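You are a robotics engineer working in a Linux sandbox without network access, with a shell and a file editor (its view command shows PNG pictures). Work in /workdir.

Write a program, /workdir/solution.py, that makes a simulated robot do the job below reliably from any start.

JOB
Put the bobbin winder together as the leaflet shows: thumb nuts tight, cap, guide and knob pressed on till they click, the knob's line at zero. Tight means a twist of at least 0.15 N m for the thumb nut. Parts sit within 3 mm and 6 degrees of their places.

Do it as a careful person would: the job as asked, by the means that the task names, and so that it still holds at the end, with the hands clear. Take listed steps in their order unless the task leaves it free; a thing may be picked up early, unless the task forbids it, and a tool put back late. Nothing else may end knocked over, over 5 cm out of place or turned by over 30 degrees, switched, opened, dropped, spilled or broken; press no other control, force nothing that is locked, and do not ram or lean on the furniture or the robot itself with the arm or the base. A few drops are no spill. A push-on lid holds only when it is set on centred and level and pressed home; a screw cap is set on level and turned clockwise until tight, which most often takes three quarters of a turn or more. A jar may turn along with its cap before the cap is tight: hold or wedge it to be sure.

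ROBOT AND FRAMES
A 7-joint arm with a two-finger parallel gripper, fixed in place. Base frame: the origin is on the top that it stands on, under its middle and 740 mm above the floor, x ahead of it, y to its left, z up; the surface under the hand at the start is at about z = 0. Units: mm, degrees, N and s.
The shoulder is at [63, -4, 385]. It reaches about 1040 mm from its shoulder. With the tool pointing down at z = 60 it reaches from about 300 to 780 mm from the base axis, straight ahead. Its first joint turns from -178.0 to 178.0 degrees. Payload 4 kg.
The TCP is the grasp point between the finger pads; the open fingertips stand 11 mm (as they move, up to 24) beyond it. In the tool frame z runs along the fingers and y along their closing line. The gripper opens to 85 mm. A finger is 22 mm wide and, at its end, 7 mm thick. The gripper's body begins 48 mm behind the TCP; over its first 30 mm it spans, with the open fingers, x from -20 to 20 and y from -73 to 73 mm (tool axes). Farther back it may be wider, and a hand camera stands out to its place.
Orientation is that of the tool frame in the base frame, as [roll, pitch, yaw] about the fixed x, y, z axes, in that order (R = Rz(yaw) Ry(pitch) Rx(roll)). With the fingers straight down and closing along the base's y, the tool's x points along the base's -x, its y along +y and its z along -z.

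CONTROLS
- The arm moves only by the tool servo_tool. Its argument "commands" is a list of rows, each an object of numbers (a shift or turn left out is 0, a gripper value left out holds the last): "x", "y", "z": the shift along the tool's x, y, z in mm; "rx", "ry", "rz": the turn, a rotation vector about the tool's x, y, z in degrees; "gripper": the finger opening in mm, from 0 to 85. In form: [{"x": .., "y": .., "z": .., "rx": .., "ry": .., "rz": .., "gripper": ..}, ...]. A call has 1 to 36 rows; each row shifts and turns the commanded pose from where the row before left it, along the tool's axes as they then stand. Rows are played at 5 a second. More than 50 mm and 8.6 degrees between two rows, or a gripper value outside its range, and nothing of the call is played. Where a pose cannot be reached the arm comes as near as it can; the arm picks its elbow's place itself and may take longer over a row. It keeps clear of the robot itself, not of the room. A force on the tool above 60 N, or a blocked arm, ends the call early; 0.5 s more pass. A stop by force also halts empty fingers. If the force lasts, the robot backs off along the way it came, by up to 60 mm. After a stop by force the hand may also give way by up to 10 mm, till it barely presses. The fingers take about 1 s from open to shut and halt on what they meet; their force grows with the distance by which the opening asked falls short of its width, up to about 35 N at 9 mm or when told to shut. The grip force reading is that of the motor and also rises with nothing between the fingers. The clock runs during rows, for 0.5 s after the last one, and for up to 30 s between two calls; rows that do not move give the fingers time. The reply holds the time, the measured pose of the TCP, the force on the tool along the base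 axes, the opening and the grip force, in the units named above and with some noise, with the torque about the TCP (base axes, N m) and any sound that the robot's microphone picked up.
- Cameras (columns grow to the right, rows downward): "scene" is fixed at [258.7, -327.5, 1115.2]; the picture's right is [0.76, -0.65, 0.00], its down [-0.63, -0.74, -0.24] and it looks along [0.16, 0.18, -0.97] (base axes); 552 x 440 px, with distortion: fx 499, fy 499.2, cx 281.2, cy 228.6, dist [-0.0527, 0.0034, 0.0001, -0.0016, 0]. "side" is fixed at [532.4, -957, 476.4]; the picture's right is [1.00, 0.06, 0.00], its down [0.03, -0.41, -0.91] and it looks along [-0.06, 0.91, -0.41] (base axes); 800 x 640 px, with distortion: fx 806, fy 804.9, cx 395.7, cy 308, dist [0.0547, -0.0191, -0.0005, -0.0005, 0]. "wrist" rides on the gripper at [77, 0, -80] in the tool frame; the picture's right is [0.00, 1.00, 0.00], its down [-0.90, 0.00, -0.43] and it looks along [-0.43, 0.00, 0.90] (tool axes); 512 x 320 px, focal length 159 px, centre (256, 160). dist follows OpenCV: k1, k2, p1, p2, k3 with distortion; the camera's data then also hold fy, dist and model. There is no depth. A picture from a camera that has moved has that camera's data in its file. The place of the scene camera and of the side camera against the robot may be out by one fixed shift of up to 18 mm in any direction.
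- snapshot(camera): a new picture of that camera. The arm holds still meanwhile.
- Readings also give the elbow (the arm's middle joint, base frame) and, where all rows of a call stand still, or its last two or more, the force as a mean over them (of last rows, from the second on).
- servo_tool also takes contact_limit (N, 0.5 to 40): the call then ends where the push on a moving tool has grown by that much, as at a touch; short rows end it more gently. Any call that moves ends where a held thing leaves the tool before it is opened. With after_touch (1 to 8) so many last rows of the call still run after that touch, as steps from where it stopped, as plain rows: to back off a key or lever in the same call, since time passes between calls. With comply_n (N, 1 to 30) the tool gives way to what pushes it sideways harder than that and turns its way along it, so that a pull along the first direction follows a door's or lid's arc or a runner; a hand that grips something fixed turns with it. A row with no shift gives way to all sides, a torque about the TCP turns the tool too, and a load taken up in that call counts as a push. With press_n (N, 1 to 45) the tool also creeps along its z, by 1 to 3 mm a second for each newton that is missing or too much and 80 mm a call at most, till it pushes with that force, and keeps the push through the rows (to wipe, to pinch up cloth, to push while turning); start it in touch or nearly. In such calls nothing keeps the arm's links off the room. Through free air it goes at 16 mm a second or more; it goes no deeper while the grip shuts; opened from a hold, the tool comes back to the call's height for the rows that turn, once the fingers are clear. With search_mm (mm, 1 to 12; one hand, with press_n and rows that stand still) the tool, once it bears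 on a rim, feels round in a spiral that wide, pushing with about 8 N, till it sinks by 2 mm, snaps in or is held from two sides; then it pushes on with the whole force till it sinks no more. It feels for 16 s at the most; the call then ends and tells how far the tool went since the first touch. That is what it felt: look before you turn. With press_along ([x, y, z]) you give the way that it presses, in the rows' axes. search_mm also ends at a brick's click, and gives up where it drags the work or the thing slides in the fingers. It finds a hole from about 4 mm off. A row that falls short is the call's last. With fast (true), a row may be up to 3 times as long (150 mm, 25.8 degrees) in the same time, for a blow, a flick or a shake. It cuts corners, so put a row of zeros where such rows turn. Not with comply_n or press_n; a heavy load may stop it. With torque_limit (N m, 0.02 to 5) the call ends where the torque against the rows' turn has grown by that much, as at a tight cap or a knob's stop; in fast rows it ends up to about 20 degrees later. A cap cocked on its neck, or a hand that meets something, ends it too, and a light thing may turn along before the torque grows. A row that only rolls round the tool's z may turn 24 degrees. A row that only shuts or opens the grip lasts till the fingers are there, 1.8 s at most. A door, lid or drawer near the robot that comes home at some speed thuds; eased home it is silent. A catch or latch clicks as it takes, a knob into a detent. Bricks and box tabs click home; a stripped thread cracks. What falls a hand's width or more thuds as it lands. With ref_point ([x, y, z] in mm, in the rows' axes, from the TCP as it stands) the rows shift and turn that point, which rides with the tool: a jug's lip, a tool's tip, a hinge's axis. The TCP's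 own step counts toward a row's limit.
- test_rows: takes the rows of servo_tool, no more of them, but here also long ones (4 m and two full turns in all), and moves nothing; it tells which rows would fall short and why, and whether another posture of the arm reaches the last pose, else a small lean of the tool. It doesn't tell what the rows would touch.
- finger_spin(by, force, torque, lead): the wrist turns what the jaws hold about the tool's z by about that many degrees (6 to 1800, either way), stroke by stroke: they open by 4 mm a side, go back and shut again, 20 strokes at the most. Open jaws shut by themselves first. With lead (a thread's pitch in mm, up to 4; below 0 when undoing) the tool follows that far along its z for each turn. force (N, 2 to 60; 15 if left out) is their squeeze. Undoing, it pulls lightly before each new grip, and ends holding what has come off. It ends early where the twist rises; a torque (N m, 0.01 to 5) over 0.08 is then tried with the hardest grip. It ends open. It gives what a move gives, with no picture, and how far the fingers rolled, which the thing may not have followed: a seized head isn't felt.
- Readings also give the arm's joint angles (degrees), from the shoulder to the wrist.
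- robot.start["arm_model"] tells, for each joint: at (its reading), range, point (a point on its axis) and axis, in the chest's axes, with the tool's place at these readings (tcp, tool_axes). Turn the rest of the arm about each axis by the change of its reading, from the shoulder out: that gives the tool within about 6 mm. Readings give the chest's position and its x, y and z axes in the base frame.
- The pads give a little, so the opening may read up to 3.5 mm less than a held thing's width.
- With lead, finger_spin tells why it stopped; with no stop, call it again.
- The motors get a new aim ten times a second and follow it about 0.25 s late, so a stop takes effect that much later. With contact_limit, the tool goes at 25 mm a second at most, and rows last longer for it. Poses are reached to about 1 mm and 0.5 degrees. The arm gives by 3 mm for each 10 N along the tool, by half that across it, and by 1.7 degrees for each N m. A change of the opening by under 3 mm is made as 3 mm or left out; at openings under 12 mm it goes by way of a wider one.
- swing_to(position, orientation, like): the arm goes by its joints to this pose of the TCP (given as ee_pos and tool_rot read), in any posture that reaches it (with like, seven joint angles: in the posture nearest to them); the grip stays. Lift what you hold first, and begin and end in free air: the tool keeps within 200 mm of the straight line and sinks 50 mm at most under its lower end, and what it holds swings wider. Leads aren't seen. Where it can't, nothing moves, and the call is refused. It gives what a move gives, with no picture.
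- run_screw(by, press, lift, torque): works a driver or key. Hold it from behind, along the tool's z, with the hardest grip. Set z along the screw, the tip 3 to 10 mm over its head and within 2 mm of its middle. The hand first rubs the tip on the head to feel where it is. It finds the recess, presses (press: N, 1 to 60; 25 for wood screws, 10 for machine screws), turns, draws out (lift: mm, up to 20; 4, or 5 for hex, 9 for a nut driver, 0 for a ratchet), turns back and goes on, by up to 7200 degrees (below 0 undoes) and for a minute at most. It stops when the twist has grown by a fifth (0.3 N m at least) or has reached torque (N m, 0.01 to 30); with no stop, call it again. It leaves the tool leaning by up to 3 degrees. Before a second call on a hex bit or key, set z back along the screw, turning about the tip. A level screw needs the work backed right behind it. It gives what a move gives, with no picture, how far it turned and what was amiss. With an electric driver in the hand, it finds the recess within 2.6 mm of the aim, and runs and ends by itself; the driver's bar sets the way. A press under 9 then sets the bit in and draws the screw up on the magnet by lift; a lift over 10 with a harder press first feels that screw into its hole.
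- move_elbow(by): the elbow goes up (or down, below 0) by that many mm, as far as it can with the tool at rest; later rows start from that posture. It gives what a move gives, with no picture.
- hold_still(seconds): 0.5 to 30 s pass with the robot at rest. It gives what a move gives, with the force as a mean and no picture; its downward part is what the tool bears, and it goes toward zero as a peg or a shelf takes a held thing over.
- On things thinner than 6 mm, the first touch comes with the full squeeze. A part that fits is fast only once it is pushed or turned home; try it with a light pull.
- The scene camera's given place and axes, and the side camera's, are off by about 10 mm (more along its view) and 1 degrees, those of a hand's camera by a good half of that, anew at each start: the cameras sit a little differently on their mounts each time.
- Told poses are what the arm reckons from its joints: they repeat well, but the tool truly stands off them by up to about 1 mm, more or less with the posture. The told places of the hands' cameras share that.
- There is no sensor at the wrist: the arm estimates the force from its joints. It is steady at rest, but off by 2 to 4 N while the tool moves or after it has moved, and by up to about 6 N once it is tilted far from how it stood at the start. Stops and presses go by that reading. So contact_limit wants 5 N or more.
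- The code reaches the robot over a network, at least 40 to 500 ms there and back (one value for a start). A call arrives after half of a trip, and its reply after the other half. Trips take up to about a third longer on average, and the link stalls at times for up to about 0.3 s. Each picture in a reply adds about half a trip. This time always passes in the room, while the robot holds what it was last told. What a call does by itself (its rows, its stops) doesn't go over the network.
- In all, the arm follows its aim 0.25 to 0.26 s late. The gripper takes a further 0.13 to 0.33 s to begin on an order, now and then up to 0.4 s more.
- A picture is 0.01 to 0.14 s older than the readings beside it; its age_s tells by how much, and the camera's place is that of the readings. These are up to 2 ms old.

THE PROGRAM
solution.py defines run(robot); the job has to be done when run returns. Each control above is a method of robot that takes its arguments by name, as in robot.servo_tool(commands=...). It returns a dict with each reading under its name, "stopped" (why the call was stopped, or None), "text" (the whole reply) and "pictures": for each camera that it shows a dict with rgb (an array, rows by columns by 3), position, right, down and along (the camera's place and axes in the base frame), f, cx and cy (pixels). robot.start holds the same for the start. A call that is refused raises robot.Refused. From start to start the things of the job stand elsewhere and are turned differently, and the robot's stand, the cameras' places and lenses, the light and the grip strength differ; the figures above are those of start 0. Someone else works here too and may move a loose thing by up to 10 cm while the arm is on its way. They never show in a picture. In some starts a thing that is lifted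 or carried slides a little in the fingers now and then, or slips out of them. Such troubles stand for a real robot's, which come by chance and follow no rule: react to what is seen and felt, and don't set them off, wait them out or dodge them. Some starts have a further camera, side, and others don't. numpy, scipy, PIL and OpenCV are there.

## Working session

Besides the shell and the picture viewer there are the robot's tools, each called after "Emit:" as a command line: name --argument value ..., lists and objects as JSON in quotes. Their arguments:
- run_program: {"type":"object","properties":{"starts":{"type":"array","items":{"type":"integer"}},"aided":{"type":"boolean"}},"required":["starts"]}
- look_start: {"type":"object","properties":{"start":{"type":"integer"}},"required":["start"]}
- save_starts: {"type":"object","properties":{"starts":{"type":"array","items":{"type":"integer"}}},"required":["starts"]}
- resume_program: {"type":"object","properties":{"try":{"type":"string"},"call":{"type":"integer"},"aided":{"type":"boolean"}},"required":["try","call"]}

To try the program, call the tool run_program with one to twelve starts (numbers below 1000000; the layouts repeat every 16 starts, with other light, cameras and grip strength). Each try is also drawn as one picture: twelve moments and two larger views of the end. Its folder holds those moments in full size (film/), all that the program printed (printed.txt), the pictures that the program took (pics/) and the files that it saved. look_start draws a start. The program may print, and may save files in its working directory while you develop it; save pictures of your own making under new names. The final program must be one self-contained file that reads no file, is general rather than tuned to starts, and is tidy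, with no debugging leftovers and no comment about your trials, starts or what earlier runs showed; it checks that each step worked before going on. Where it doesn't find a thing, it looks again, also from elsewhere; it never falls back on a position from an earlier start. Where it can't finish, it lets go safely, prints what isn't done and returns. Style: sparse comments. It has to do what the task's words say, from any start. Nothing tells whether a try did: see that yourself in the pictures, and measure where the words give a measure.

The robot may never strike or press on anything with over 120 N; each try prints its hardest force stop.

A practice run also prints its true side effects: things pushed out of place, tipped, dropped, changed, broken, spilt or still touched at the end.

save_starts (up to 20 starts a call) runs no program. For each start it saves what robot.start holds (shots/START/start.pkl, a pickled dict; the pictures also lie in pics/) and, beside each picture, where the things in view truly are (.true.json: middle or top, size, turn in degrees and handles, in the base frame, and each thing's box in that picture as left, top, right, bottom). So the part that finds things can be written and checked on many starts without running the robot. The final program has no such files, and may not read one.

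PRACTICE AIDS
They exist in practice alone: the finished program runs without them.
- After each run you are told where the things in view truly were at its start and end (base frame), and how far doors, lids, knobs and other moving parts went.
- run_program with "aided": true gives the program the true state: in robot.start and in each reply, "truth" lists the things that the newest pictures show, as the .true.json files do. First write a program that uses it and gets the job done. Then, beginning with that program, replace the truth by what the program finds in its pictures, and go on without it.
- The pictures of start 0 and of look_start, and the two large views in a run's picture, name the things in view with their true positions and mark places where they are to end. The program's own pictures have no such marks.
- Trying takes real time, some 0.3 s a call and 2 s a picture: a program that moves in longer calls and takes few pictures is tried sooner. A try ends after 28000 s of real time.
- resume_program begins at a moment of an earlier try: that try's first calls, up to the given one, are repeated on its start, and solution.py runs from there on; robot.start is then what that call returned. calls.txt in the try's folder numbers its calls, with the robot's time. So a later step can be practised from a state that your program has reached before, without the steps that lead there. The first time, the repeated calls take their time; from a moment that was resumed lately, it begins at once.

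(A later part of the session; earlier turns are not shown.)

```bash
cd /workdir && cat src/a_base.py src/b_shapes.py src/c_models.py
```

```text
"""Assembles the bobbin winder in the order of its leaflet.

Parts are found by fitting their outlines to the hand camera's pictures. Lengths are in mm, angles
in degrees, and poses are 4 x 4 matrices in the base frame unless their name says otherwise.
"""
import collections
import copy
import itertools
import re

import cv2
import numpy as np
from scipy.optimize import least_squares, linear_sum_assignment
from scipy.spatial import cKDTree
from scipy.spatial.transform import Rotation

UP = np.array([0.0, 0.0, 1.0])
inv = np.linalg.inv
norm = np.linalg.norm
CHANCE = np.random.default_rng(0)


class Trouble(Exception):
    """A step did not work out."""


class NoWay(Trouble):
    """The arm has no free way to a pose."""


class Lost(Trouble):
    """The part has left the fingers."""


def turn(vector):
    return Rotation.from_rotvec(np.radians(vector)).as_matrix()


def turn_of(matrix):
    return Rotation.from_matrix(matrix[:3, :3]).as_rotvec(degrees=True)


def frame(position=(0, 0, 0), rotation=None, yaw=0.0):
    pose = np.eye(4)
    pose[:3, :3] = turn([0, 0, yaw]) if rotation is None else rotation
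    pose[:3, 3] = position
    return pose


def shifted(pose, by):
    return frame(pose[:3, 3] + by, pose[:3, :3])


def nudged(pose, step):
    return frame(pose[:3, 3] + step[:3], turn(step[3:]) @ pose[:3, :3])


def apply(pose, points):
    return np.asarray(points, float) @ pose[:3, :3].T + pose[:3, 3]


def heading(vector):
    return np.degrees(np.arctan2(vector[1], vector[0]))


def wrap(angle):
    return (angle + 180) % 360 - 180


def lean_of(pose):
    return np.degrees(np.arccos(np.clip(pose[2, 2], -1, 1)))


def apart(a, b, point=(0, 0, 0)):
    """How far one of their points lies apart in two poses, and how far they are turned apart."""
    return norm(apply(a, point) - apply(b, point)), norm(turn_of(inv(a) @ b))


def pointing_down(yaw, tilt=0.0):
    """Tool axes with the camera toward yaw, leaning about the closing line; tilt > 0 lifts it."""
    return turn([0, 0, yaw]) @ np.diag([1.0, -1.0, -1.0]) @ turn([0, tilt, 0])
# ---------------------------------------------------------------- shapes

class Piece:
    """A convex solid between two level rings. edges: 'all', 'outline', 'top outline' or 'none'."""

    def __init__(self, low, high, smooth, edges):
        self.low, self.high, self.smooth, self.edges = low, high, smooth, edges
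        sides = np.cross(np.roll(low + high, -1, 0) - low - high, high - low)
        self.normals = np.vstack([sides / norm(sides, axis=1)[:, None], -UP, UP])
        self.offsets = (self.normals * np.vstack([low, low[0], high[0]])).sum(1)
        self.middle = (low + high).mean(0) / 2
        self.radius = norm(np.vstack([low, high]) - self.middle, axis=1).max()
        self.above = self.below = None

    def segments(self, eye):
        """The edges that show from eye, as starts, ends and whether they lie on the outline."""
        front = self.normals @ eye > self.offsets
        side, before = front[:-2], np.roll(front[:-2], 1)
        top = (self.above.normals @ eye > self.above.offsets)[:-2] if self.above else front[-1]
        sharp = self.edges == 'all'
        groups = [(self.high, np.roll(self.high, -1, 0), side, top, sharp and not self.above),
                  (self.low, self.high, side, before, sharp and not self.smooth),
                  (self.low, np.roll(self.low, -1, 0), side, front[-2], sharp)]
        count = {'none': 0, 'top outline': 1}.get(self.edges, 2 if self.below else 3)
        for start, end, a, b, creases in groups[:count]:
            keep = (a | b) if creases else (a ^ b)
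            yield start[keep], end[keep], (a ^ b)[keep]


def circle(radius, z, at=(0, 0), sides=32):
    angles = np.arange(sides) * 2 * np.pi / sides
    return np.c_[at[0] + radius * np.cos(angles), at[1] + radius * np.sin(angles), np.full(sides, z)]


def rectangle(x0, x1, y0, y1, z):
    return np.array([[x0, y0, z], [x1, y0, z], [x1, y1, z], [x0, y1, z]], float)


def lathe(*profile, at=(0, 0), edges='outline'):
    """A turned solid from (radius, height) pairs, bottom first."""
    pieces = [Piece(circle(r0, z0, at), circle(r1, z1, at), True, edges)
              for (r0, z0), (r1, z1) in zip(profile, profile[1:]) if z1 > z0]
    for lower, upper in zip(pieces, pieces[1:]):
        if np.allclose(lower.high, upper.low):
            lower.above, upper.below = upper, lower
    return pieces


def box(x0, x1, y0, y1, z0, z1, edges='all'):
    return [Piece(rectangle(x0, x1, y0, y1, z0), rectangle(x0, x1, y0, y1, z1), False, edges)]


def along(starts, ends, spacing):
    """Evenly spread points on segments, with the segment that each lies on."""
    lengths = norm(ends - starts, axis=1)
    total = np.cumsum(lengths)
    marks = np.arange(spacing / 2, total[-1], spacing) if len(total) else np.zeros(0)
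    index = np.searchsorted(total, marks)
    share = 1 - (total[index] - marks) / lengths[index]
    return starts[index] + share[:, None] * (ends - starts)[index], index


class Shape:
    """Convex pieces, and closed lines such as the rims of holes on their faces."""

    def __init__(self, pieces, marks=(), spacing=4.0):
        self.pieces, self.marks, self.spacing = pieces, list(marks), spacing
        self.corners = np.vstack([ring for p in pieces for ring in (p.low, p.high)])
        self.middle = (self.corners.min(0) + self.corners.max(0)) / 2
        self.radius = norm(self.corners - self.middle, axis=1).max()
        self.bounds = np.array([[*piece.middle, piece.radius] for piece in pieces])
        self._skin = None

    def contour(self, eye, spacing):
        groups = [g for piece in self.pieces for g in piece.segments(eye)]
        groups += [(m, np.roll(m, -1, 0), np.zeros(len(m), bool)) for m in self.marks]
        starts, ends, outline = (np.concatenate(column) for column in zip(*groups))
        points, index = along(starts, ends, spacing)
        tangents = (ends - starts)[index]
        return points, tangents / norm(tangents, axis=1)[:, None], outline[index]

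    def hides(self, eye, points, shrink):
        """Which points the shape hides from eye."""
        hidden = np.zeros(len(points), bool)
        rays = points - eye
        lengths = norm(rays, axis=1)[:, None]
        middles, radii = self.bounds[:, :3] - eye, self.bounds[:, 3] - min(shrink, 0)
        ahead = np.clip(rays @ middles.T / lengths, 0, lengths)
        close = (middles ** 2).sum(1) - 2 * ahead * (rays @ middles.T) / lengths + ahead ** 2 < radii ** 2
        for number in np.nonzero(close.any(0))[0]:
            piece, near = self.pieces[number], np.nonzero(close[:, number] & ~hidden)[0]
            rate = rays[near] @ piece.normals.T
            cut = (piece.offsets - shrink - piece.normals @ eye) / np.where(rate == 0, 1e-9, rate)
            enter = np.where(rate < 0, cut, 0).max(1)
            hidden[near] = enter < np.minimum(np.where(rate >= 0, cut, 1).min(1), 1)
        return hidden

    def skin(self):
        """Points spread over the surface, for checks of clearance."""
        if self._skin is None:
            points = []
            for p in self.pieces:
                centre = p.high.mean(0)
                rings = [p.low + (p.high - p.low) * s for s in self._steps(norm(p.high[0] - p.low[0]))]
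                rings += [p.high + (centre - p.high) * s for s in self._steps(norm(p.high[0] - centre))[1:-1]]
                points += [along(r, np.roll(r, -1, 0), self.spacing)[0] for r in rings]
                points += [] if p.smooth else [p.low, p.high]
            self._skin = np.vstack(points)
        return self._skin

    def _steps(self, length):
        return np.linspace(0, 1, int(length / self.spacing) + 2)


def fingertip(gap):
    """How far the fingertips stand beyond the TCP at this opening."""
    return np.sqrt(57.1 ** 2 - (gap / 2 - 4.9) ** 2) - 32.2


def hand_boxes(gap):
    """Fingers first, then linkage, body and cameras, as x0, x1, y0, y1, z0, z1 in the tool frame."""
    tip, y, wide = fingertip(gap), gap / 2, 58 + 0.18 * gap
    side = [(-11, 11, y, y + 7, tip - 38, tip), (-9, 9, y + 6, y + 14, tip - 44, tip - 6),
            (-14, 14, y + 1, y + 27, tip - 58, tip - 39),
            (-19, 19, min(y - 2, 10), max(y + 29, wide - 9), -66, tip - 52)]
    boxes = [b for x0, x1, y0, y1, z0, z1 in side
             for b in ((x0, x1, y0, y1, z0, z1), (x0, x1, -y1, -y0, z0, z1))]
    return np.array(boxes + [(-20, 20, -22, 22, -70, -48), (-21, 21, -wide, wide, -98, -62),
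                             (-38, 38, -40, 40, -200, -88), (-57, -36, -22, 22, -124, -77),
                             (36, 99, -14, 14, -122, -79), (30, 85, -48, 48, -168, -130)], float)
# ---------------------------------------------------------------- the winder and its surroundings

DECK, BLOCK, RACK_TOP = 54.0, 63.2, 12.5
STUD, SPINDLE, PIVOT = (7.9, -36.0), (93.9, -38.0), (100.0, 36.0)
GUIDE_PIN, KNOB_PIN, CONE_PIN, SOCKET = (37.9, 32.0), (-72.1, -38.0), (-92.1, 32.0), (-27.1, 32.0)


def pin(at, radius, foot, top):
    return lathe((radius, foot), (radius, top - 0.6 * radius), (0.55 * radius, top), at=at)


def square(half, z, at=(0, 0)):
    return rectangle(at[0] - half, at[0] + half, at[1] - half, at[1] + half, z)


def post(half, z0, z1, at=(0, 0), edges='all'):
    return [Piece(square(half, z0, at), square(half, z1, at), False, edges)]


def ring(radius, height, bore, edges='all'):
    return Shape(lathe((radius, 0), (radius, height), edges=edges), [circle(bore, height)])


def turned(*profile, bore, under=()):
    return Shape(lathe(*profile), [circle(bore, profile[-1][1])] + [circle(radius, 0) for radius in under])


HOUSING = Shape(
    box(-129.5, 129.5, -69.5, 69.5, 0, 51.8, 'top outline') + box(-127, 127, -67, 67, 50, 53.8, 'none')
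    + post(11.85, DECK, 77.1, SOCKET) + box(90.4, 109.6, 4.5, 47.5, DECK, BLOCK)
    + pin(CONE_PIN, 3.85, DECK, 116.1) + pin(STUD, 2.7, DECK, 104) + pin(SPINDLE, 2.7, DECK, 84.3)
    + pin(PIVOT, 2.7, BLOCK, 86.1) + pin((100, 12), 1.4, BLOCK, 69.6)
    + [piece for at in (GUIDE_PIN, KNOB_PIN)
       for piece in pin(at, 2.7, DECK, 65.6) + lathe((6.3, DECK), (6.3, 55.1), at=at)],
    [square(6.2, 77.1, SOCKET)], spacing=5)

PEGS = {'disc': (170, 50), 'washer': (230, 110)}
RACK = Shape(box(-24.5, 254.5, -32, 32, 0, RACK_TOP) + post(13, RACK_TOP, 35.5)
             + [p for x in (50, 110, 170, 230) for p in lathe((5, RACK_TOP), (5, 23.5), at=(x, 0), edges='none')],
             [square(8.4, 35.5)], spacing=6)
FULL_RACK = Shape(RACK.pieces + [piece for name, radius in (('disc', 14.45), ('washer', 12.25)) for x in PEGS[name]
                                 for piece in lathe((radius, 24), (radius, 27), at=(x, 0))])


LEAFLET_SLOPE = 150 / 265
LEAFLET = Shape([Piece(rectangle(-210.5, 210.5, 3, 5, 4), rectangle(-210.5, 210.5, 150, 152, 265), False, 'outline'),
                 Piece(rectangle(-211, 211, 4, 192, 0), rectangle(-211, 211, 151, 154, 264), False, 'none')], spacing=12)
STAND = Shape(box(-90, 122, -130, 216, 67, 101) + lathe((111, 0), (111, 67))
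              + lathe((55, 102), (55, 440), at=(60, 0)) + lathe((45, 102), (45, 800), at=(-50, 175)), spacing=8)


class Kind:
    """A sort of part, standing on z = 0 of its frame.

    period: the turn about z that leaves it the same, 0 if any does. square: it has flat sides to be
    taken by. tips: how far above its foot the fingertips go. flips: it is the same upside down.
    """

    def __init__(self, name, colour, shape, width, period=0, square=False, tips=1.5, flips=False, soft=False):
        self.name, self.colour, self.shape, self.width = name, colour, shape, width
        self.period, self.square, self.tips, self.flips, self.soft = period, square, tips, flips, soft
        self.height, self.blind = shape.corners[:, 2].max(), name in ('cap', 'guide', 'knob')
        core = max(shape.pieces, key=lambda piece: np.ptp(np.vstack([piece.low, piece.high]), axis=0).prod())
        self.centre = core.middle
        self.core = np.vstack([core.middle + (np.vstack([core.low, core.high]) - core.middle) * s for s in (0.5, 0.75)])
        self.core_range = self.core.min(0), self.core.max(0)
        self.body = np.vstack([core.low, core.high]) if name == 'bar' else shape.corners
        self.usual = 'lying' if name in ('guide', 'mast') else 'upright'
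        self.stances = {'upright': np.eye(3)}
        if not flips:
            self.stances['inverted'] = turn([180, 0, 0])
        if self.height > 0.15 * width:
            self.stances['lying'] = min((turn([angle, 0, 0]) for angle in np.arange(80, 100.1, 0.5)),
                                        key=lambda rotation: self.resting(rotation)[2, 3] + (rotation @ self.centre)[2])

    def resting(self, rotation, at=(0, 0, 0)):
        """The pose, so turned, with its centre over a point and its lowest corner level with it."""
        offset = np.r_[(rotation @ self.centre)[:2], (self.shape.corners @ rotation[2]).min()]
        return frame(np.asarray(at) - offset, rotation)

    def flipped(self, pose):
        return pose @ frame(self.height * UP, turn([180, 0, 0]))


SQUEEZED_PAD = Shape([Piece(circle(26, 0) * [1, 0.86, 1], circle(26, 9) * [1, 0.86, 1], True, 'all')],
                     [circle(4.7, 9) * [1, 0.86, 1]])
PLAIN = ('black', 'grey', 'white')
NOSE = np.array([[37.2, -7.3, 0], [51.5, -2.8, 0], [51.5, 2.8, 0], [37.2, 7.3, 0]])
WIRE = [piece for s in (1, -1) for piece in box(*sorted((11 * s, 59 * s)), -1.5, 1.5, 21.5, 24.5, 'outline')
        + lathe((7.5, 21.5), (7.5, 24.5), at=(66 * s, 0))]
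KINDS = {kind.name: kind for kind in (
    Kind('base', 'green', ring(16.3, 9.9, 3.6), 33, flips=True),
    Kind('washer', 'red', ring(12.25, 2.7, 3.8, 'outline'), 24.5, tips=-4.5, flips=True),
    Kind('disc', 'grey', ring(14.45, 2.9, 3.9, 'outline'), 30, tips=-4.5, flips=True),
    Kind('spring', 'black', turned((10, 0), (10, 2), (9, 2), (9, 13.8), (10, 13.8), (10, 15.8), bore=3.7), 20,
         flips=True),
    Kind('nut', 'yellow', turned((7.1, 0), (7.1, 4.5), (11, 4.5), (12.2, 5.6), (12.2, 12.7), (11, 13.8), bore=3, under=(3.9, 6.8)),
         24.5, tips=3),
    Kind('collar', 'black', ring(14.2, 9.4, 3.5), 29, flips=True),
    Kind('bobbin', 'grey', turned((12.7, 0), (12.7, 0.8), (5, 0.8), (5, 10.1), (12.7, 10.1), (12.7, 10.9), bore=3.1),
         25, tips=0.5, flips=True),
    Kind('cap', 'blue', turned((7.85, 0), (7.85, 12.4), (5.55, 16.1), bore=5.5, under=(3.9, 7.5)), 16),
    Kind('lever', 'red', Shape(box(-10.8, 37.2, -7.85, 7.85, 0, 9.8) + [Piece(NOSE + 2.3 * UP, NOSE + 7.7 * UP, False, 'all')],
                               [circle(3.3, 9.8), circle(2.3, 9.8, (24, 0))]), 16, 360, True, flips=True),
    Kind('guide', 'white', Shape(lathe((7.3, 0), (7.3, 14.6), (5.1, 18.4), (7.3, 22.1), (7.3, 25.4), (5, 27.2)),
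                                 [circle(2.7, 0)]), 15, tips=2),
    Kind('knob', 'black', Shape(lathe((14.25, 0), (14.25, 16), (13.3, 17.6)),
                                [rectangle(1, 13, -1.6, 1.6, 17.9), circle(3.9, 0), circle(13.9, 0)]), 28.5, 360),
    Kind('pad', 'grey', ring(26.7, 8.5, 4.6), 53.5, flips=True, soft=True),
    Kind('holder', 'yellow', turned((13.25, 0), (10.8, 41.5), bore=4.2, under=(4.8,)), 24, tips=18),
    Kind('cone', 'purple', turned((26.3, 0), (26.3, 7.5), (23.9, 7.5), (19.7, 81.7), (14.3, 88.6), (11.2, 88.6),
                                  (10.75, 100), bore=8), 43, tips=50),
    Kind('mast', 'grey', Shape(post(5.9, 0, 150)), 12, 90, True, tips=105, flips=True),
    Kind('bar', 'green', Shape(post(10.85, 0, 26.6) + WIRE, [square(7, 0)]), 22, 180, True, tips=7))}


class Step:
    """Where a part goes in the housing's frame.

    entry: the top of the pin or socket that takes it. key: the top of a second pin that sets its turn.
    """

    def __init__(self, name, at, seat, entry, fit='loose', yaw=0.0, key=None):
        self.kind, self.entry, self.fit = KINDS[name], entry, fit
        self.seat, self.height = frame([*at, seat], yaw=yaw), seat
        self.threaded = entry - 4.5 if key is None else key - 3


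STEPS = [Step('base', STUD, 54, 104), Step('washer', STUD, 64, 104), Step('disc', STUD, 67, 104),
         Step('disc', STUD, 70, 104), Step('washer', STUD, 73, 104), Step('spring', STUD, 76, 104),
         Step('nut', STUD, 92, 104, 'screw'),
         Step('collar', SPINDLE, 54, 84.3), Step('bobbin', SPINDLE, 64, 84.3), Step('cap', SPINDLE, 75, 84.3, 'click'),
         Step('lever', PIVOT, 63.8, 86.1, yaw=-90, key=69.6), Step('nut', PIVOT, 73.8, 86.1, 'screw'),
         Step('guide', GUIDE_PIN, 55, 65.6, 'click'), Step('knob', KNOB_PIN, 55, 65.6, 'click', yaw=180),
         Step('pad', CONE_PIN, 54, 116.1), Step('holder', CONE_PIN, 63, 116.1), Step('cone', CONE_PIN, 63, 116.1),
         Step('mast', SOCKET, 54, 77.1), Step('bar', SOCKET, 186, 204)]
```

```bash
cd /workdir && cat src/d_vision.py src/e_finding.py
```

```text
# ---------------------------------------------------------------- pictures

def camera_pose(picture):
    axes = np.stack([picture['right'], picture['down'], picture['along']], 1)
    return frame(picture['position'], Rotation.from_matrix(axes).as_matrix())


def sample(image, pixels, border=cv2.BORDER_REPLICATE):
    flat = pixels.reshape(-1, 2).astype(np.float32)
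    width = 1024
    grid = np.resize(flat, (len(flat) // width + 1, width, 2))
    values = cv2.remap(image, grid, None, cv2.INTER_LINEAR, borderMode=border)
    return values.reshape(-1, *image.shape[2:])[:len(flat)].reshape(pixels.shape[:-1] + image.shape[2:])


def tint_of(rgb):
    """Red and blue against green, which light and shade leave nearly alone."""
    logs = np.log(cv2.GaussianBlur(np.asarray(rgb)[..., :3].astype(np.float32), (0, 0), 0.8) + 8)
    return np.stack([logs[..., 0] - logs[..., 1], logs[..., 2] - logs[..., 1]], -1)


class View:
    """A picture from the hand's camera; tints are taken against that of the bench."""

    def __init__(self, picture, camera, mount, tool, gap, wood):
        self.told = tool @ camera
        self.pose = self.told @ mount
        self.tool, self.gap = tool, gap
        self.focal, self.centre = picture['f'], np.array([picture['cx'], picture['cy']]) - 0.5
        self.rgb = np.asarray(picture['rgb'])[..., :3].astype(np.float32)
        self.size = np.array(self.rgb.shape[1::-1])
        self.smooth = cv2.GaussianBlur(self.rgb, (0, 0), 0.5)
        self.tint, self.light = tint_of(self.rgb) - np.float32(wood), self.smooth.mean(-1)
        deeper, across = self.tint @ np.float32([0.45, -0.89]), self.tint @ np.float32([0.89, 0.45])
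        self.wood = np.hypot(np.where(deeper > 0, deeper / 0.19, deeper / 0.11), across / 0.095) < 1
        self.colours = {}
        self.hand = Shape([piece for bounds in hand_boxes(gap)[:10] for piece in box(*bounds)])
        self.covered = cv2.dilate(self.mask([(self.hand, tool)]), np.ones((5, 5))) > 0

    def mask(self, things):
        image = np.zeros(self.light.shape, np.uint8)
        for shape, pose in things:
            for piece in shape.pieces:
                corners = self.project(apply(pose, np.vstack([piece.low, piece.high])))
                cv2.fillConvexPoly(image, cv2.convexHull((corners * 8).round().astype(np.int32)), 1, shift=3)
        return image

    def coloured(self, name):
        if not self.colours:
            red, blue, wood = self.tint[..., 0], self.tint[..., 1], self.wood.astype(np.float32)
            usual = np.median(self.light[self.wood]) if self.wood.any() else self.light.mean()
            near, weight = (cv2.blur(image, (41, 41)) for image in (self.light * wood, wood))
            light = self.light * (weight + 0.01) / (near + 0.01 * usual)
            plain = (blue > 0.13) & (blue < 0.45) & (red > -0.3) & (red < 0.1)
            self.colours = {'red': (red > 0.27) & (blue > -0.12), 'green': (red < -0.27) & (blue < 0.33),
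                            'blue': (blue > 0.45) & (red < -0.12), 'purple': (blue > 0.42) & (red > -0.08),
                            'yellow': (blue < -0.27) | ((light > 1.3) & (blue < 0.1) & ~self.wood),
                            'black': plain & (light < 0.62), 'grey': plain & (light > 0.45),
                            'white': plain & (light > 0.85), 'plain': plain, 'glare': self.light > 232}
        return self.colours[name]

    def share(self, mask, points):
        return sample(mask.astype(np.float32), self.project(points)).mean()

    def moved(self, tool):
        """The same camera with the hand elsewhere, to tell what it would show."""
        view = copy.copy(self)
        view.pose, view.tool = tool @ inv(self.tool) @ self.pose, tool
        return view

    def cutout(self):
        """The same view with no edges but those of the bare bench."""
        view = copy.copy(self)
        view.smooth = cv2.GaussianBlur(self.wood.astype(np.float32), (0, 0), 1)[..., None] * np.float32([60, 60])
        return view

    @property
    def eye(self):
        return self.pose[:3, 3]

    def project(self, points):
        local = (points - self.eye) @ self.pose[:3, :3]
        return local[..., :2] / np.maximum(local[..., 2:], 1.0) * self.focal + self.centre

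    def on_level(self, pixels, z):
        """Where the rays through these pixels meet the level z."""
        flat = (np.asarray(pixels, float) - self.centre) / self.focal
        rays = np.concatenate([flat, np.ones_like(flat[..., :1])], -1) @ self.pose[:3, :3].T
        return self.eye + rays * (z - self.eye[2]) / np.minimum(rays[..., 2:], -1e-3)

    def grain(self, point):
        """The size of a pixel at this point."""
        return max((point - self.eye) @ self.pose[:3, 2], 1.0) / self.focal

    def shows(self, points, others=(), border=3, shrink=-1.5):
        pixels = self.project(points)
        seen = ((pixels > border) & (pixels < self.size - 1 - border)).all(-1)
        columns, rows = pixels[seen].round().astype(int).T
        hand = [(self.hand, self.tool)] if self.covered[rows, columns].any() else []
        for shape, pose in [*hand, *others]:
            back, index = inv(pose), np.nonzero(seen)[0]
            if len(index):
                seen[index] = ~shape.hides(apply(back, self.eye), apply(back, points[index]), shrink)
        return seen


class Outline:
    """The visible edges of a shape in one view."""

    def __init__(self, view, shape, pose, others=(), step=1.5):
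        self.view = view
        eye = apply(inv(pose), view.eye)
        points, tangents, outer = shape.contour(eye, step * view.grain(apply(pose, shape.middle)))
        clear = ~shape.hides(eye, points, 0.12)
        points, tangents, outer = points[clear], tangents[clear], outer[clear]
        seen = view.shows(apply(pose, points), others)
        self.share = seen.mean() if len(seen) else 0.0
        self.points, self.outer = points[seen], outer[seen]
        run = self.pixels(pose, tangents[seen] * 0.1) - self.pixels(pose)
        self.normals = run[:, ::-1] * [1, -1] / np.maximum(norm(run, axis=1), 1e-9)[:, None]

    def pixels(self, pose, offset=0.0):
        return self.view.project(apply(pose, self.points + offset))

    def gradient(self, pixels, normals, half):
        """The slope of the picture across these points, and its brightness there."""
        a, b = (sample(self.view.smooth, pixels + s * normals) for s in (half, -half))
        return norm(a - b, axis=-1) / (2 * half), norm(a + b, axis=-1) / 2 + 40

    def strength(self, poses, half):
        """For each pose, how well edges in the picture back each point up, summed."""
        points = np.einsum('kij,nj->kni', poses[:, :3, :3], self.points) + poses[:, None, :3, 3]
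        value = np.divide(*self.gradient(self.view.project(points), self.normals, half))
        return (value / (value + 0.054 / half)).sum(1)

    def find(self, pose, reach):
        """The nearest strong edge across each point: its pixel and a weight, 0 where there is none."""
        offsets = np.arange(-reach - 0.5, reach + 0.51, 0.25)
        base = self.pixels(pose)
        normals = self.normals[:, None]
        value, brightness = self.gradient(base[:, None] + offsets[:, None] * normals, normals, 0.6)
        middle, contrast = value[:, 2:-2], (value / brightness)[:, 2:-2]
        peaks = (middle >= value[:, 1:-3]) & (middle >= value[:, 3:-1]) & (contrast > 0.025)
        liked = peaks * contrast * np.exp(-(offsets[2:-2] / reach) ** 2)
        rows, best = np.arange(len(base)), liked.argmax(1) + 2
        left, top, right = (value[rows, best + k] for k in (-2, 0, 2))
        fine = np.clip(0.25 * (right - left) / np.maximum(2 * top - left - right, 1e-6), -0.3, 0.3)
        found = (peaks * contrast)[rows, best - 2]
        return base + (offsets[best] + fine)[:, None] * self.normals, found / (found + 0.06)

    def misses(self, pose, targets):
        return ((self.pixels(pose) - targets) * self.normals).sum(1)


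def agreement(weights, misses):
    """The share of the edges that were found where they should be."""
    return np.mean(np.minimum(weights / 0.5, 1) * np.exp(-(misses / 0.7) ** 2)) if len(weights) else 0.0


def outer_agreement(view, shape, pose):
    line = Outline(view, shape, pose)
    if not line.outer.any():
        return 0.0
    targets, weights = line.find(pose, 1)
    return agreement(weights[line.outer], line.misses(pose, targets)[line.outer])


def outlines(views, shape, pose, others=(), step=1.5):
    found = [Outline(view, shape, pose, others, step) for view in views]
    return [outline for outline in found if len(outline.points) >= 4]


def best_shift(views, shape, pose, shifts, others=(), step=2.5, half=0.9):
    """The shift that lays the shape's edges best on those of the pictures, and its score."""
    lines = outlines(views, shape, pose, others, step)
    if not lines:
        return pose, 0.0
    poses = np.repeat(pose[None], len(shifts), 0)
    poses[:, :3, 3] += shifts
    score = sum(line.strength(poses, half) for line in lines) / sum(len(line.points) for line in lines)
    return poses[score.argmax()], score.max()


def level_grid(reach, step):
    ticks = np.arange(-(reach // step), reach // step + 1) * step
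    return np.array([(x, y, 0) for x in ticks for y in ticks if np.hypot(x, y) <= reach + 1e-6])


def refine(views, shape, pose, slack, others=(), reaches=(2.5, 1.5, 1, 1), axes=np.eye(3), step=1.5,
           pivot=(0, 0, 0)):
    """Fits the pose to the pictures' edges; slack is the leeway of its six freedoms along axes.

    Returns the pose and its agreement with the edges.
    """
    basis = np.kron(np.eye(2), axes) * np.asarray(slack, float)
    start, back = pose @ frame(pivot), inv(frame(pivot))
    state, quality, lines = np.zeros(6), 0.0, []
    for number, reach in enumerate(reaches):
        if number < 2:
            lines = outlines(views, shape, pose, others, step)
        if not lines:
            break
        targets, weights = zip(*(line.find(pose, reach) for line in lines))
        weight = np.concatenate(weights)

        def misses(values):
            moved = nudged(start, basis @ values) @ back
            return np.concatenate([line.misses(moved, t) for line, t in zip(lines, targets)])

        miss = misses(state)
        slope = np.stack([(misses(state + d) - miss) / 0.01 if s else 0 * miss
                          for d, s in zip(np.eye(6) * 0.01, slack)], 1)
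        change = np.zeros(6)
        for _ in range(4):
            w = 2 * weight / (1 + ((miss + slope @ change) / (0.35 * reach)) ** 2)
            change = -np.linalg.solve(slope.T @ (w[:, None] * slope) + np.eye(6), slope.T @ (w * miss) + state)
        state = state + change
        pose = nudged(start, basis @ state) @ back
        quality = agreement(weight, miss + slope @ change)
    return pose, quality


def track(views, shape, pose, others, least):
    """Fits a big thing that stands on the bench, seeking ever wider if it has moved; None if that fails."""
    middle = frame(shape.middle)
    grain = views[0].grain(apply(pose, shape.middle))
    for reach, spacing, swing in ((0, 1, 0), (16, 2, 3), (120, 5, 30)):
        guesses = [best_shift(views, shape, pose @ middle @ frame(yaw=yaw) @ inv(middle), level_grid(reach, spacing),
                              others, 2 + spacing, max(0.6 * spacing / grain, 0.9)) for yaw in range(-swing, swing + 1, 3)]
        found = max(guesses, key=lambda guess: guess[1])[0]
        if reach:
            found = refine(views, shape, found, (4, 4, 0, 0, 0, 2), others, (4, 3, 2), step=3, pivot=shape.middle)[0]
        found, quality = refine(views, shape, found, (1.5, 1.5, 0.6, 0, 0, 0.5), others, step=2, pivot=shape.middle)
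        print('   track', len(shape.pieces), reach, round(quality, 2), (found - pose)[:3, 3].round(1), turn_of(inv(pose) @ found)[2].round(2))  #DBG
        if quality > least:
            return found
    return None
# ---------------------------------------------------------------- finding things

def wood_tint(tint):
    """The commonest tint that could be the bench's."""
    edges = [np.arange(0.1, 0.42, 0.01), np.arange(-0.58, -0.22, 0.01)]
    counts = np.histogram2d(tint[..., 0].ravel(), tint[..., 1].ravel(), edges)[0]
    counts = cv2.GaussianBlur(counts, (0, 0), 1.5, borderType=cv2.BORDER_CONSTANT)
    peaks = np.argwhere((counts == cv2.dilate(counts, np.ones((7, 7)))) & (counts > 0.25 * counts.max()))
    tints = peaks * 0.01 + [0.105, -0.575]
    return tints[np.argmin(tints[:, 1] - 0.5 * tints[:, 0])]


def wood_seen(view):
    """Points on the rim of the bench top as far as this view shows it."""
    mask = cv2.erode((view.wood & ~view.covered).astype(np.uint8), np.ones((3, 3)))
    rims = [c[:, 0] for c in cv2.findContours(mask, cv2.RETR_EXTERNAL, cv2.CHAIN_APPROX_NONE)[0]
            if cv2.contourArea(c) > 1500]
    points = view.on_level(np.vstack(rims + [np.zeros((0, 2))]), 0)
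    return points[norm(points - view.eye, axis=1) < 3 * view.eye[2], :2]


def hull(points):
    return cv2.convexHull(np.asarray(points, np.float32))[:, 0].astype(float)


def sides_of(polygon):
    """Outward normals and offsets of a convex polygon."""
    run = np.roll(polygon, -1, 0) - polygon
    normals = run[:, ::-1] * [1, -1] / norm(run, axis=1)[:, None]
    return normals, (normals * polygon).sum(1)


def inside(polygon, points):
    """How deep the points lie inside a convex polygon."""
    normals, offsets = sides_of(polygon)
    return (offsets - points[..., :2] @ normals.T).min(-1)


class Plan:
    """What the views say about a level grid over the bench."""

    def __init__(self, views, bench, cell):
        self.views, self.cell, self.corner = views, cell, bench.min(0) - 60
        xs, ys = (np.arange(a, b + 60, cell) for a, b in zip(self.corner, bench.max(0)))
        self.points = np.stack([*np.meshgrid(xs, ys), np.zeros((len(ys), len(xs)))], -1)

    def share(self, test, z):
        """In what share of the views each cell at this height passes the test."""
        hits = seen = 0
        for view in self.views:
            layers = (np.dstack([test(view), np.ones_like(view.wood)]) & ~view.covered[..., None]).astype(np.float32)
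            values = sample(layers, view.project(self.points + z * UP), cv2.BORDER_CONSTANT)
            hits, seen = hits + values[..., 0], seen + values[..., 1]
        return hits / (seen + 0.05)

    def match(self, layers, span, yaws, count=1):
        """The best poses for a pattern; layers are maps with the zones of the pattern that they should fill."""
        ticks = np.arange(-(span // self.cell), span // self.cell + 1) * self.cell
        x, y = np.meshgrid(ticks, ticks)
        found = []
        for yaw in yaws:
            c, s = np.cos(np.radians(yaw)), np.sin(np.radians(yaw))
            score = 1
            for values, zone in layers:
                kernel = zone(c * x + s * y, c * y - s * x).astype(np.float32)
                score = score * cv2.filter2D(values.astype(np.float32), -1, kernel / kernel.sum(),
                                             borderType=cv2.BORDER_CONSTANT)
            best = np.unravel_index(score.argmax(), score.shape)
            found.append((score[best], frame(self.points[best], yaw=yaw)))
        return sorted(found, key=lambda entry: -entry[0])[:count]


def is_pale(view):
    return (norm(view.tint - [-0.14, 0.22], axis=-1) < 0.17) & (view.light > 45) & ~view.wood


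def find_housing(views, bench):
    plan = Plan(views, bench, 5)
    bare = np.minimum(plan.share(lambda view: view.wood, 30) * 2, 1)
    body = plan.share(lambda view: is_pale(view) | view.coloured('green'), 45)

    def beyond(x, y):
        return np.maximum(abs(x) - 130, abs(y) - 70)

    score, pose = plan.match([(body, lambda x, y: beyond(x, y) < 0),
                              (bare, lambda x, y: abs(beyond(x, y) - 15) < 12)], 190, range(0, 180, 3))[0]
    green = cv2.GaussianBlur(plan.share(lambda view: view.coloured('green'), 65), (0, 0), 3)

    def greenness(option):
        spots = apply(option, [[*SOCKET, 0], [100, 26, 0]])[:, :2]
        return sample(green, (spots - plan.corner) / plan.cell).sum()

    return max((pose, pose @ frame(yaw=180)), key=greenness) if score > 0.3 else None


def find_leaflet(views, bench, housing):
    plan = Plan(views, bench, 8)
    bare = np.minimum(plan.share(lambda view: view.wood, 0) * 2, 1)
    bare[norm((plan.points - housing[:3, 3])[..., :2], axis=-1) < 110] = 1
    low, high = (plan.share(is_pale, z) for z in (30, 170))
    foot = (1 - bare) * (inside(bench, plan.points) > 60)
    score, pose = plan.match([(foot, lambda x, y: (abs(x) < 205) & (abs(y - 14) < 14)),
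                              (bare, lambda x, y: ((abs(x) < 245) & (abs(y + 14) < 14))
                               | ((abs(abs(x) - 232) < 14) & (abs(y) < 30))),
                              (low, lambda x, y: (abs(x) < 205) & (abs(y - 30 * LEAFLET_SLOPE) < 8)),
                              (high, lambda x, y: (abs(x) < 205) & (abs(y - 170 * LEAFLET_SLOPE) < 8))],
                             260, range(0, 360, 3))[0]
    return refit_leaflet(views, pose) if score > 0.1 else None


def refit_leaflet(views, pose):
    views = [view.cutout() for view in views]
    pose = best_shift(views, LEAFLET, pose, level_grid(30, 4), step=6, half=2)[0]
    return refine(views, LEAFLET, pose, (8, 8, 0, 0, 0, 3), reaches=(6, 4, 3, 2), step=5)[0]


def calibrate(views, housing, mount):
    """Where the camera truly sits on the hand, from views of the housing taken with different turns."""
    for reach in (24, 4):
        shifts = np.vstack([level_grid(reach, reach / 7) + z * UP for z in np.linspace(-0.6, 0.6, 5) * reach])
        sightings = []
        for view in views:
            pose = best_shift([view], HOUSING, housing, shifts, half=max(reach / 6 / view.grain(housing[:3, 3]), 0.9))[0]
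            pose, quality = refine([view], HOUSING, pose, (5, 5, 8, 0.6, 0.6, 2), reaches=(4, 3, 2, 1.5, 1, 1))
            if quality > 0.4 and Outline(view, HOUSING, pose).share > 0.55:
                sightings.append((view.told, inv(view.pose) @ pose, view.grain(pose[:3, 3])))
        if len(sightings) < 3:
            return None

        def misses(values):
            back = inv(nudged(housing, values[6:]) @ frame(DECK * UP))
            offs = [back @ told @ nudged(np.eye(4), values[:6]) @ seen @ frame(DECK * UP) for told, seen, _ in sightings]
            pose = nudged(housing, values[6:])
            return np.concatenate([np.r_[off[:3, 3] / [0.25, 0.25, 0.4], turn_of(off) / [0.15, 0.15, 0.1]] / grain
                                   for off, (_, _, grain) in zip(offs, sightings)]
                                  + [values[:6] / [10, 10, 10, 0.7, 0.7, 0.7], [pose[2, 3] / 0.4], pose[2, :2] / 0.002])

        values = least_squares(misses, np.r_[mount[:3, 3], turn_of(mount), np.zeros(6)], loss='soft_l1').x
        mount, housing = nudged(np.eye(4), values[:6]), nudged(housing, values[6:])
        for view in views:
            view.pose = view.told @ mount
    return mount, frame(housing[:3, 3], yaw=heading(housing[:, 0]))


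def find_rack(views, bench, others):
    plan = Plan(views, bench, 4)

    def over(name):
        return lambda x, y: np.hypot(abs(x + 140 - np.mean(PEGS[name])) - 60, y) < 11

    board = plan.share(lambda view: view.tint[..., 0] > 0.06, 12)
    score, pose = plan.match([(plan.share(lambda view: view.coloured('red'), 26), over('washer')),
                              (plan.share(lambda view: view.coloured('grey'), 26), over('disc')),
                              (board, lambda x, y: (abs(x + 25) < 135) & (abs(abs(y) - 23) < 7))],
                             165, range(0, 360, 3))[0]
    if score < 0.02:
        return None
    return refine(views, FULL_RACK, pose @ frame([-140, 0, 0]), (4, 4, 0, 0, 0, 2), others, (2.5, 2, 1.5, 1), step=2.5)[0]


def grown(mask, pixels):
    return cv2.dilate(mask, cv2.getStructuringElement(cv2.MORPH_ELLIPSE, (2 * pixels + 1,) * 2)) > 0


def blobs(view, known, bench):
    """Colours, middles and sizes of the patches on the bench that no known thing explains."""
    free = ~grown(view.mask(known), 2) & ~view.covered
    for colour in ('purple', 'red', 'green', 'blue', 'yellow', 'plain'):
        mask = (view.coloured(colour) & free).astype(np.uint8)
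        mask = cv2.morphologyEx(cv2.morphologyEx(mask, cv2.MORPH_CLOSE, np.ones((2, 2))), cv2.MORPH_OPEN, np.ones((3, 3)))
        free &= ~grown(mask, 2)
        _, _, stats, middles = cv2.connectedComponentsWithStats(mask)
        for (*corner, width, height, area), middle in zip(stats[1:], middles[1:]):
            point = view.on_level(middle, 8)
            area = area * view.grain(point) ** 2 * (view.pose[:3, 2] @ (point - view.eye)) / norm(point - view.eye)
            whole = min(corner) > 0 and (np.add(corner, [width, height]) < view.size).all()
            if whole and inside(bench, point) > 8 and norm(point - view.eye) < 2.2 * view.eye[2] and 60 < area < 7000:
                yield colour, middle, area


def best_views(views, points, others, count=3):
    """The closest views that show most of the points."""
    chosen = []
    for view in sorted(views, key=lambda view: norm(points[0] - view.eye)):
        if len(chosen) == count or chosen and norm(points[0] - view.eye) > 1.5 * norm(points[0] - chosen[0].eye):
            break
        if view.shows(points, others, shrink=0).mean() > 0.7:
            chosen.append(view)
    return chosen


def colour_match(view, kind, pose):
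    """From 0 to 1: whether the part's colour fills its outline and ends there."""
    family, core = view.coloured('plain' if kind.colour in PLAIN else kind.colour), apply(pose, kind.core)
    if core[:, 2].min() > DECK - 8:
        return min(1.0, 0.15 + view.share(family | view.coloured('glare'), core) / 0.6)
    body = view.mask([(kind.shape, pose)])
    rim = grown(body, 3) & ~grown(body, 1) & ~view.covered
    fill = view.share(view.coloured(kind.colour) | view.coloured('glare'), core)
    if kind.colour == 'black':
        # Sheen turns black to grey.
        fill = max(fill, 0.35 * view.share(family, core))
    alike = abs(np.log((view.light + 10) / (np.median(sample(view.light, view.project(core))) + 10))) < 0.35
    spill = (family & alike)[rim].mean() if rim.any() else 1.0
    return min(1.0, 0.15 + fill / 0.6) * (1 - spill) ** 2


def hole_match(view, kind, pose):
    """For a part with a blind hole: 1 unless a dark middle shows at the wrong end, or none at the right one."""
    eye = apply(inv(pose), view.eye)
    end = np.clip(eye[2], 0, kind.height)
    if not kind.blind or abs(eye[2] - end) < 0.35 * norm(eye) or view.grain(pose[:3, 3]) > 1.5:
        return 1.0
    middle, rim = (sample(view.light, view.project(apply(pose, circle(radius, end)))) for radius in (1, 0.35 * kind.width))
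    return 1.0 if (middle.min() < 0.55 * np.median(rim)) == (end == 0) else 0.6


def judge(views, kind, pose, others, slack=(2, 2, 0.5, 0, 0, 8)):
    """Fits a resting part to the views; returns a score from 0 to 1 and the pose."""
    round_and_upright = not kind.period and abs(pose[2, 2]) > 0.99
    slack = (*slack[:5], 0 if round_and_upright else slack[5])
    pose, quality = refine(views, kind.shape, pose, slack, others, (2, 1.5, 1, 1), pivot=kind.centre)
    return quality * np.mean([colour_match(view, kind, pose) * hole_match(view, kind, pose) for view in views]), pose


def guesses_near(views, kind, stance, spot, reach, others=()):
    """For each turn of a part that rests so near the spot, its likeliest pose and a rough score."""
    period = (180 if kind.flips and kind.period < 360 else 360) if stance == 'lying' else kind.period
    shifts = level_grid(reach, max(0.9 * views[0].grain(spot), 1.2))
    poses = [kind.resting(turn([0, 0, yaw]) @ kind.stances[stance], spot)
             for yaw in np.arange(0, max(period, 1), 8 if kind.shape.radius > 50 else 15)]
    return [best_shift(views, kind.shape, pose, shifts, others) for pose in poses]


def best_of(guesses, count, views, kind, others, *slack):
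    fits = [judge(views, kind, pose, others, *slack) for pose, _ in sorted(guesses, key=lambda guess: -guess[1])[:count]]
    return max(fits, key=lambda fit: fit[0], default=(0.0, None))


def identify(view, views, kinds, colour, pixel, area, others):
    """The kinds that a patch could be, each with its best score and pose."""
    views = best_views(views, view.on_level(pixel, 10) + np.vstack([level_grid(10, 10), 15 * UP]), others) or [view]
    options = {}
    for kind in kinds:
        if kind.colour != colour and not (colour == 'plain' and kind.colour in PLAIN):
            continue
        for stance, rotation in kind.stances.items():
            spot = view.on_level(pixel, apply(kind.resting(rotation), kind.centre)[2]) * [1, 1, 0]
            if fits_patch(view, kind, kind.resting(rotation, spot), area):
                guesses = guesses_near(views[:2], kind, stance, spot, 7)
                score, pose = best_of(guesses, 3 if stance == kind.usual else 1, views, kind, others)
                score *= 1 if stance == kind.usual else 0.85
                if score > options.get(kind, (0.1,))[0]:
                    options[kind] = score, pose
    return options


def seek(views, kind, spot, reach, others):
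    """The best score and pose for a part that rests in any stance near the spot, clear of other things."""
    fits = []
    for stance in kind.stances:
        guesses = sorted(guesses_near(views, kind, stance, spot, reach, others), key=lambda guess: -guess[1])
        free = (guess for guess in guesses if not any(overlap((kind.shape, guess[0]), other) for other in others))
        fits.append(best_of(itertools.islice(free, 3), 3, views, kind, others))
    return max(fits, key=lambda fit: fit[0])


def seek_leaning(views, kind, spot, reach, others):
    """The best score and pose for a part that rests against something."""
    step, shifts = 7 if kind.shape.radius > 50 else 15, level_grid(reach, 2)
    poses = [kind.resting(turn([0, 0, yaw]) @ turn([lean, 0, 0]), spot)
             for lean in range(step, 90 if kind.flips else 180, step) for yaw in range(0, 360, step)]
    guesses = [best_shift(views, kind.shape, pose, shifts, others, 4, 1.3) for pose in poses]
    fit = best_of(guesses, 8, views, kind, others, (2, 2, 3, 6, 6, 6))
    print('   leaning', round(float(fit[0]), 2), int(lean_of(fit[1])))  #DBG
    return fit


def overlap(one, other):
    """Whether either of two placed shapes reaches into the other."""
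    if norm(np.subtract(*(apply(pose, shape.middle) for shape, pose in (one, other)))) > one[0].radius + other[0].radius:
        return False
    for (shape, pose), (guest, place) in ((one, other), (other, one)):
        points = apply(inv(pose) @ place, guest.skin())
        points = points[norm(points - shape.middle, axis=1) < shape.radius]
        if any((points @ piece.normals.T < piece.offsets - 1.2).all(1).any() for piece in shape.pieces):
            return True
    return False


def fits_patch(view, kind, pose, area):
    """Whether the part, so placed, is about the size and the shade of the patch."""
    core = apply(pose, kind.core)
    ray = core.mean(0) - view.eye
    size = cv2.contourArea(cv2.convexHull(view.project(core).astype(np.float32))) / 0.75 ** 2
    size *= view.grain(core.mean(0)) ** 2 * (view.pose[:3, 2] @ ray) / norm(ray)
    return 0.25 < area / size < (9 if kind.name == 'bobbin' else 3)
```

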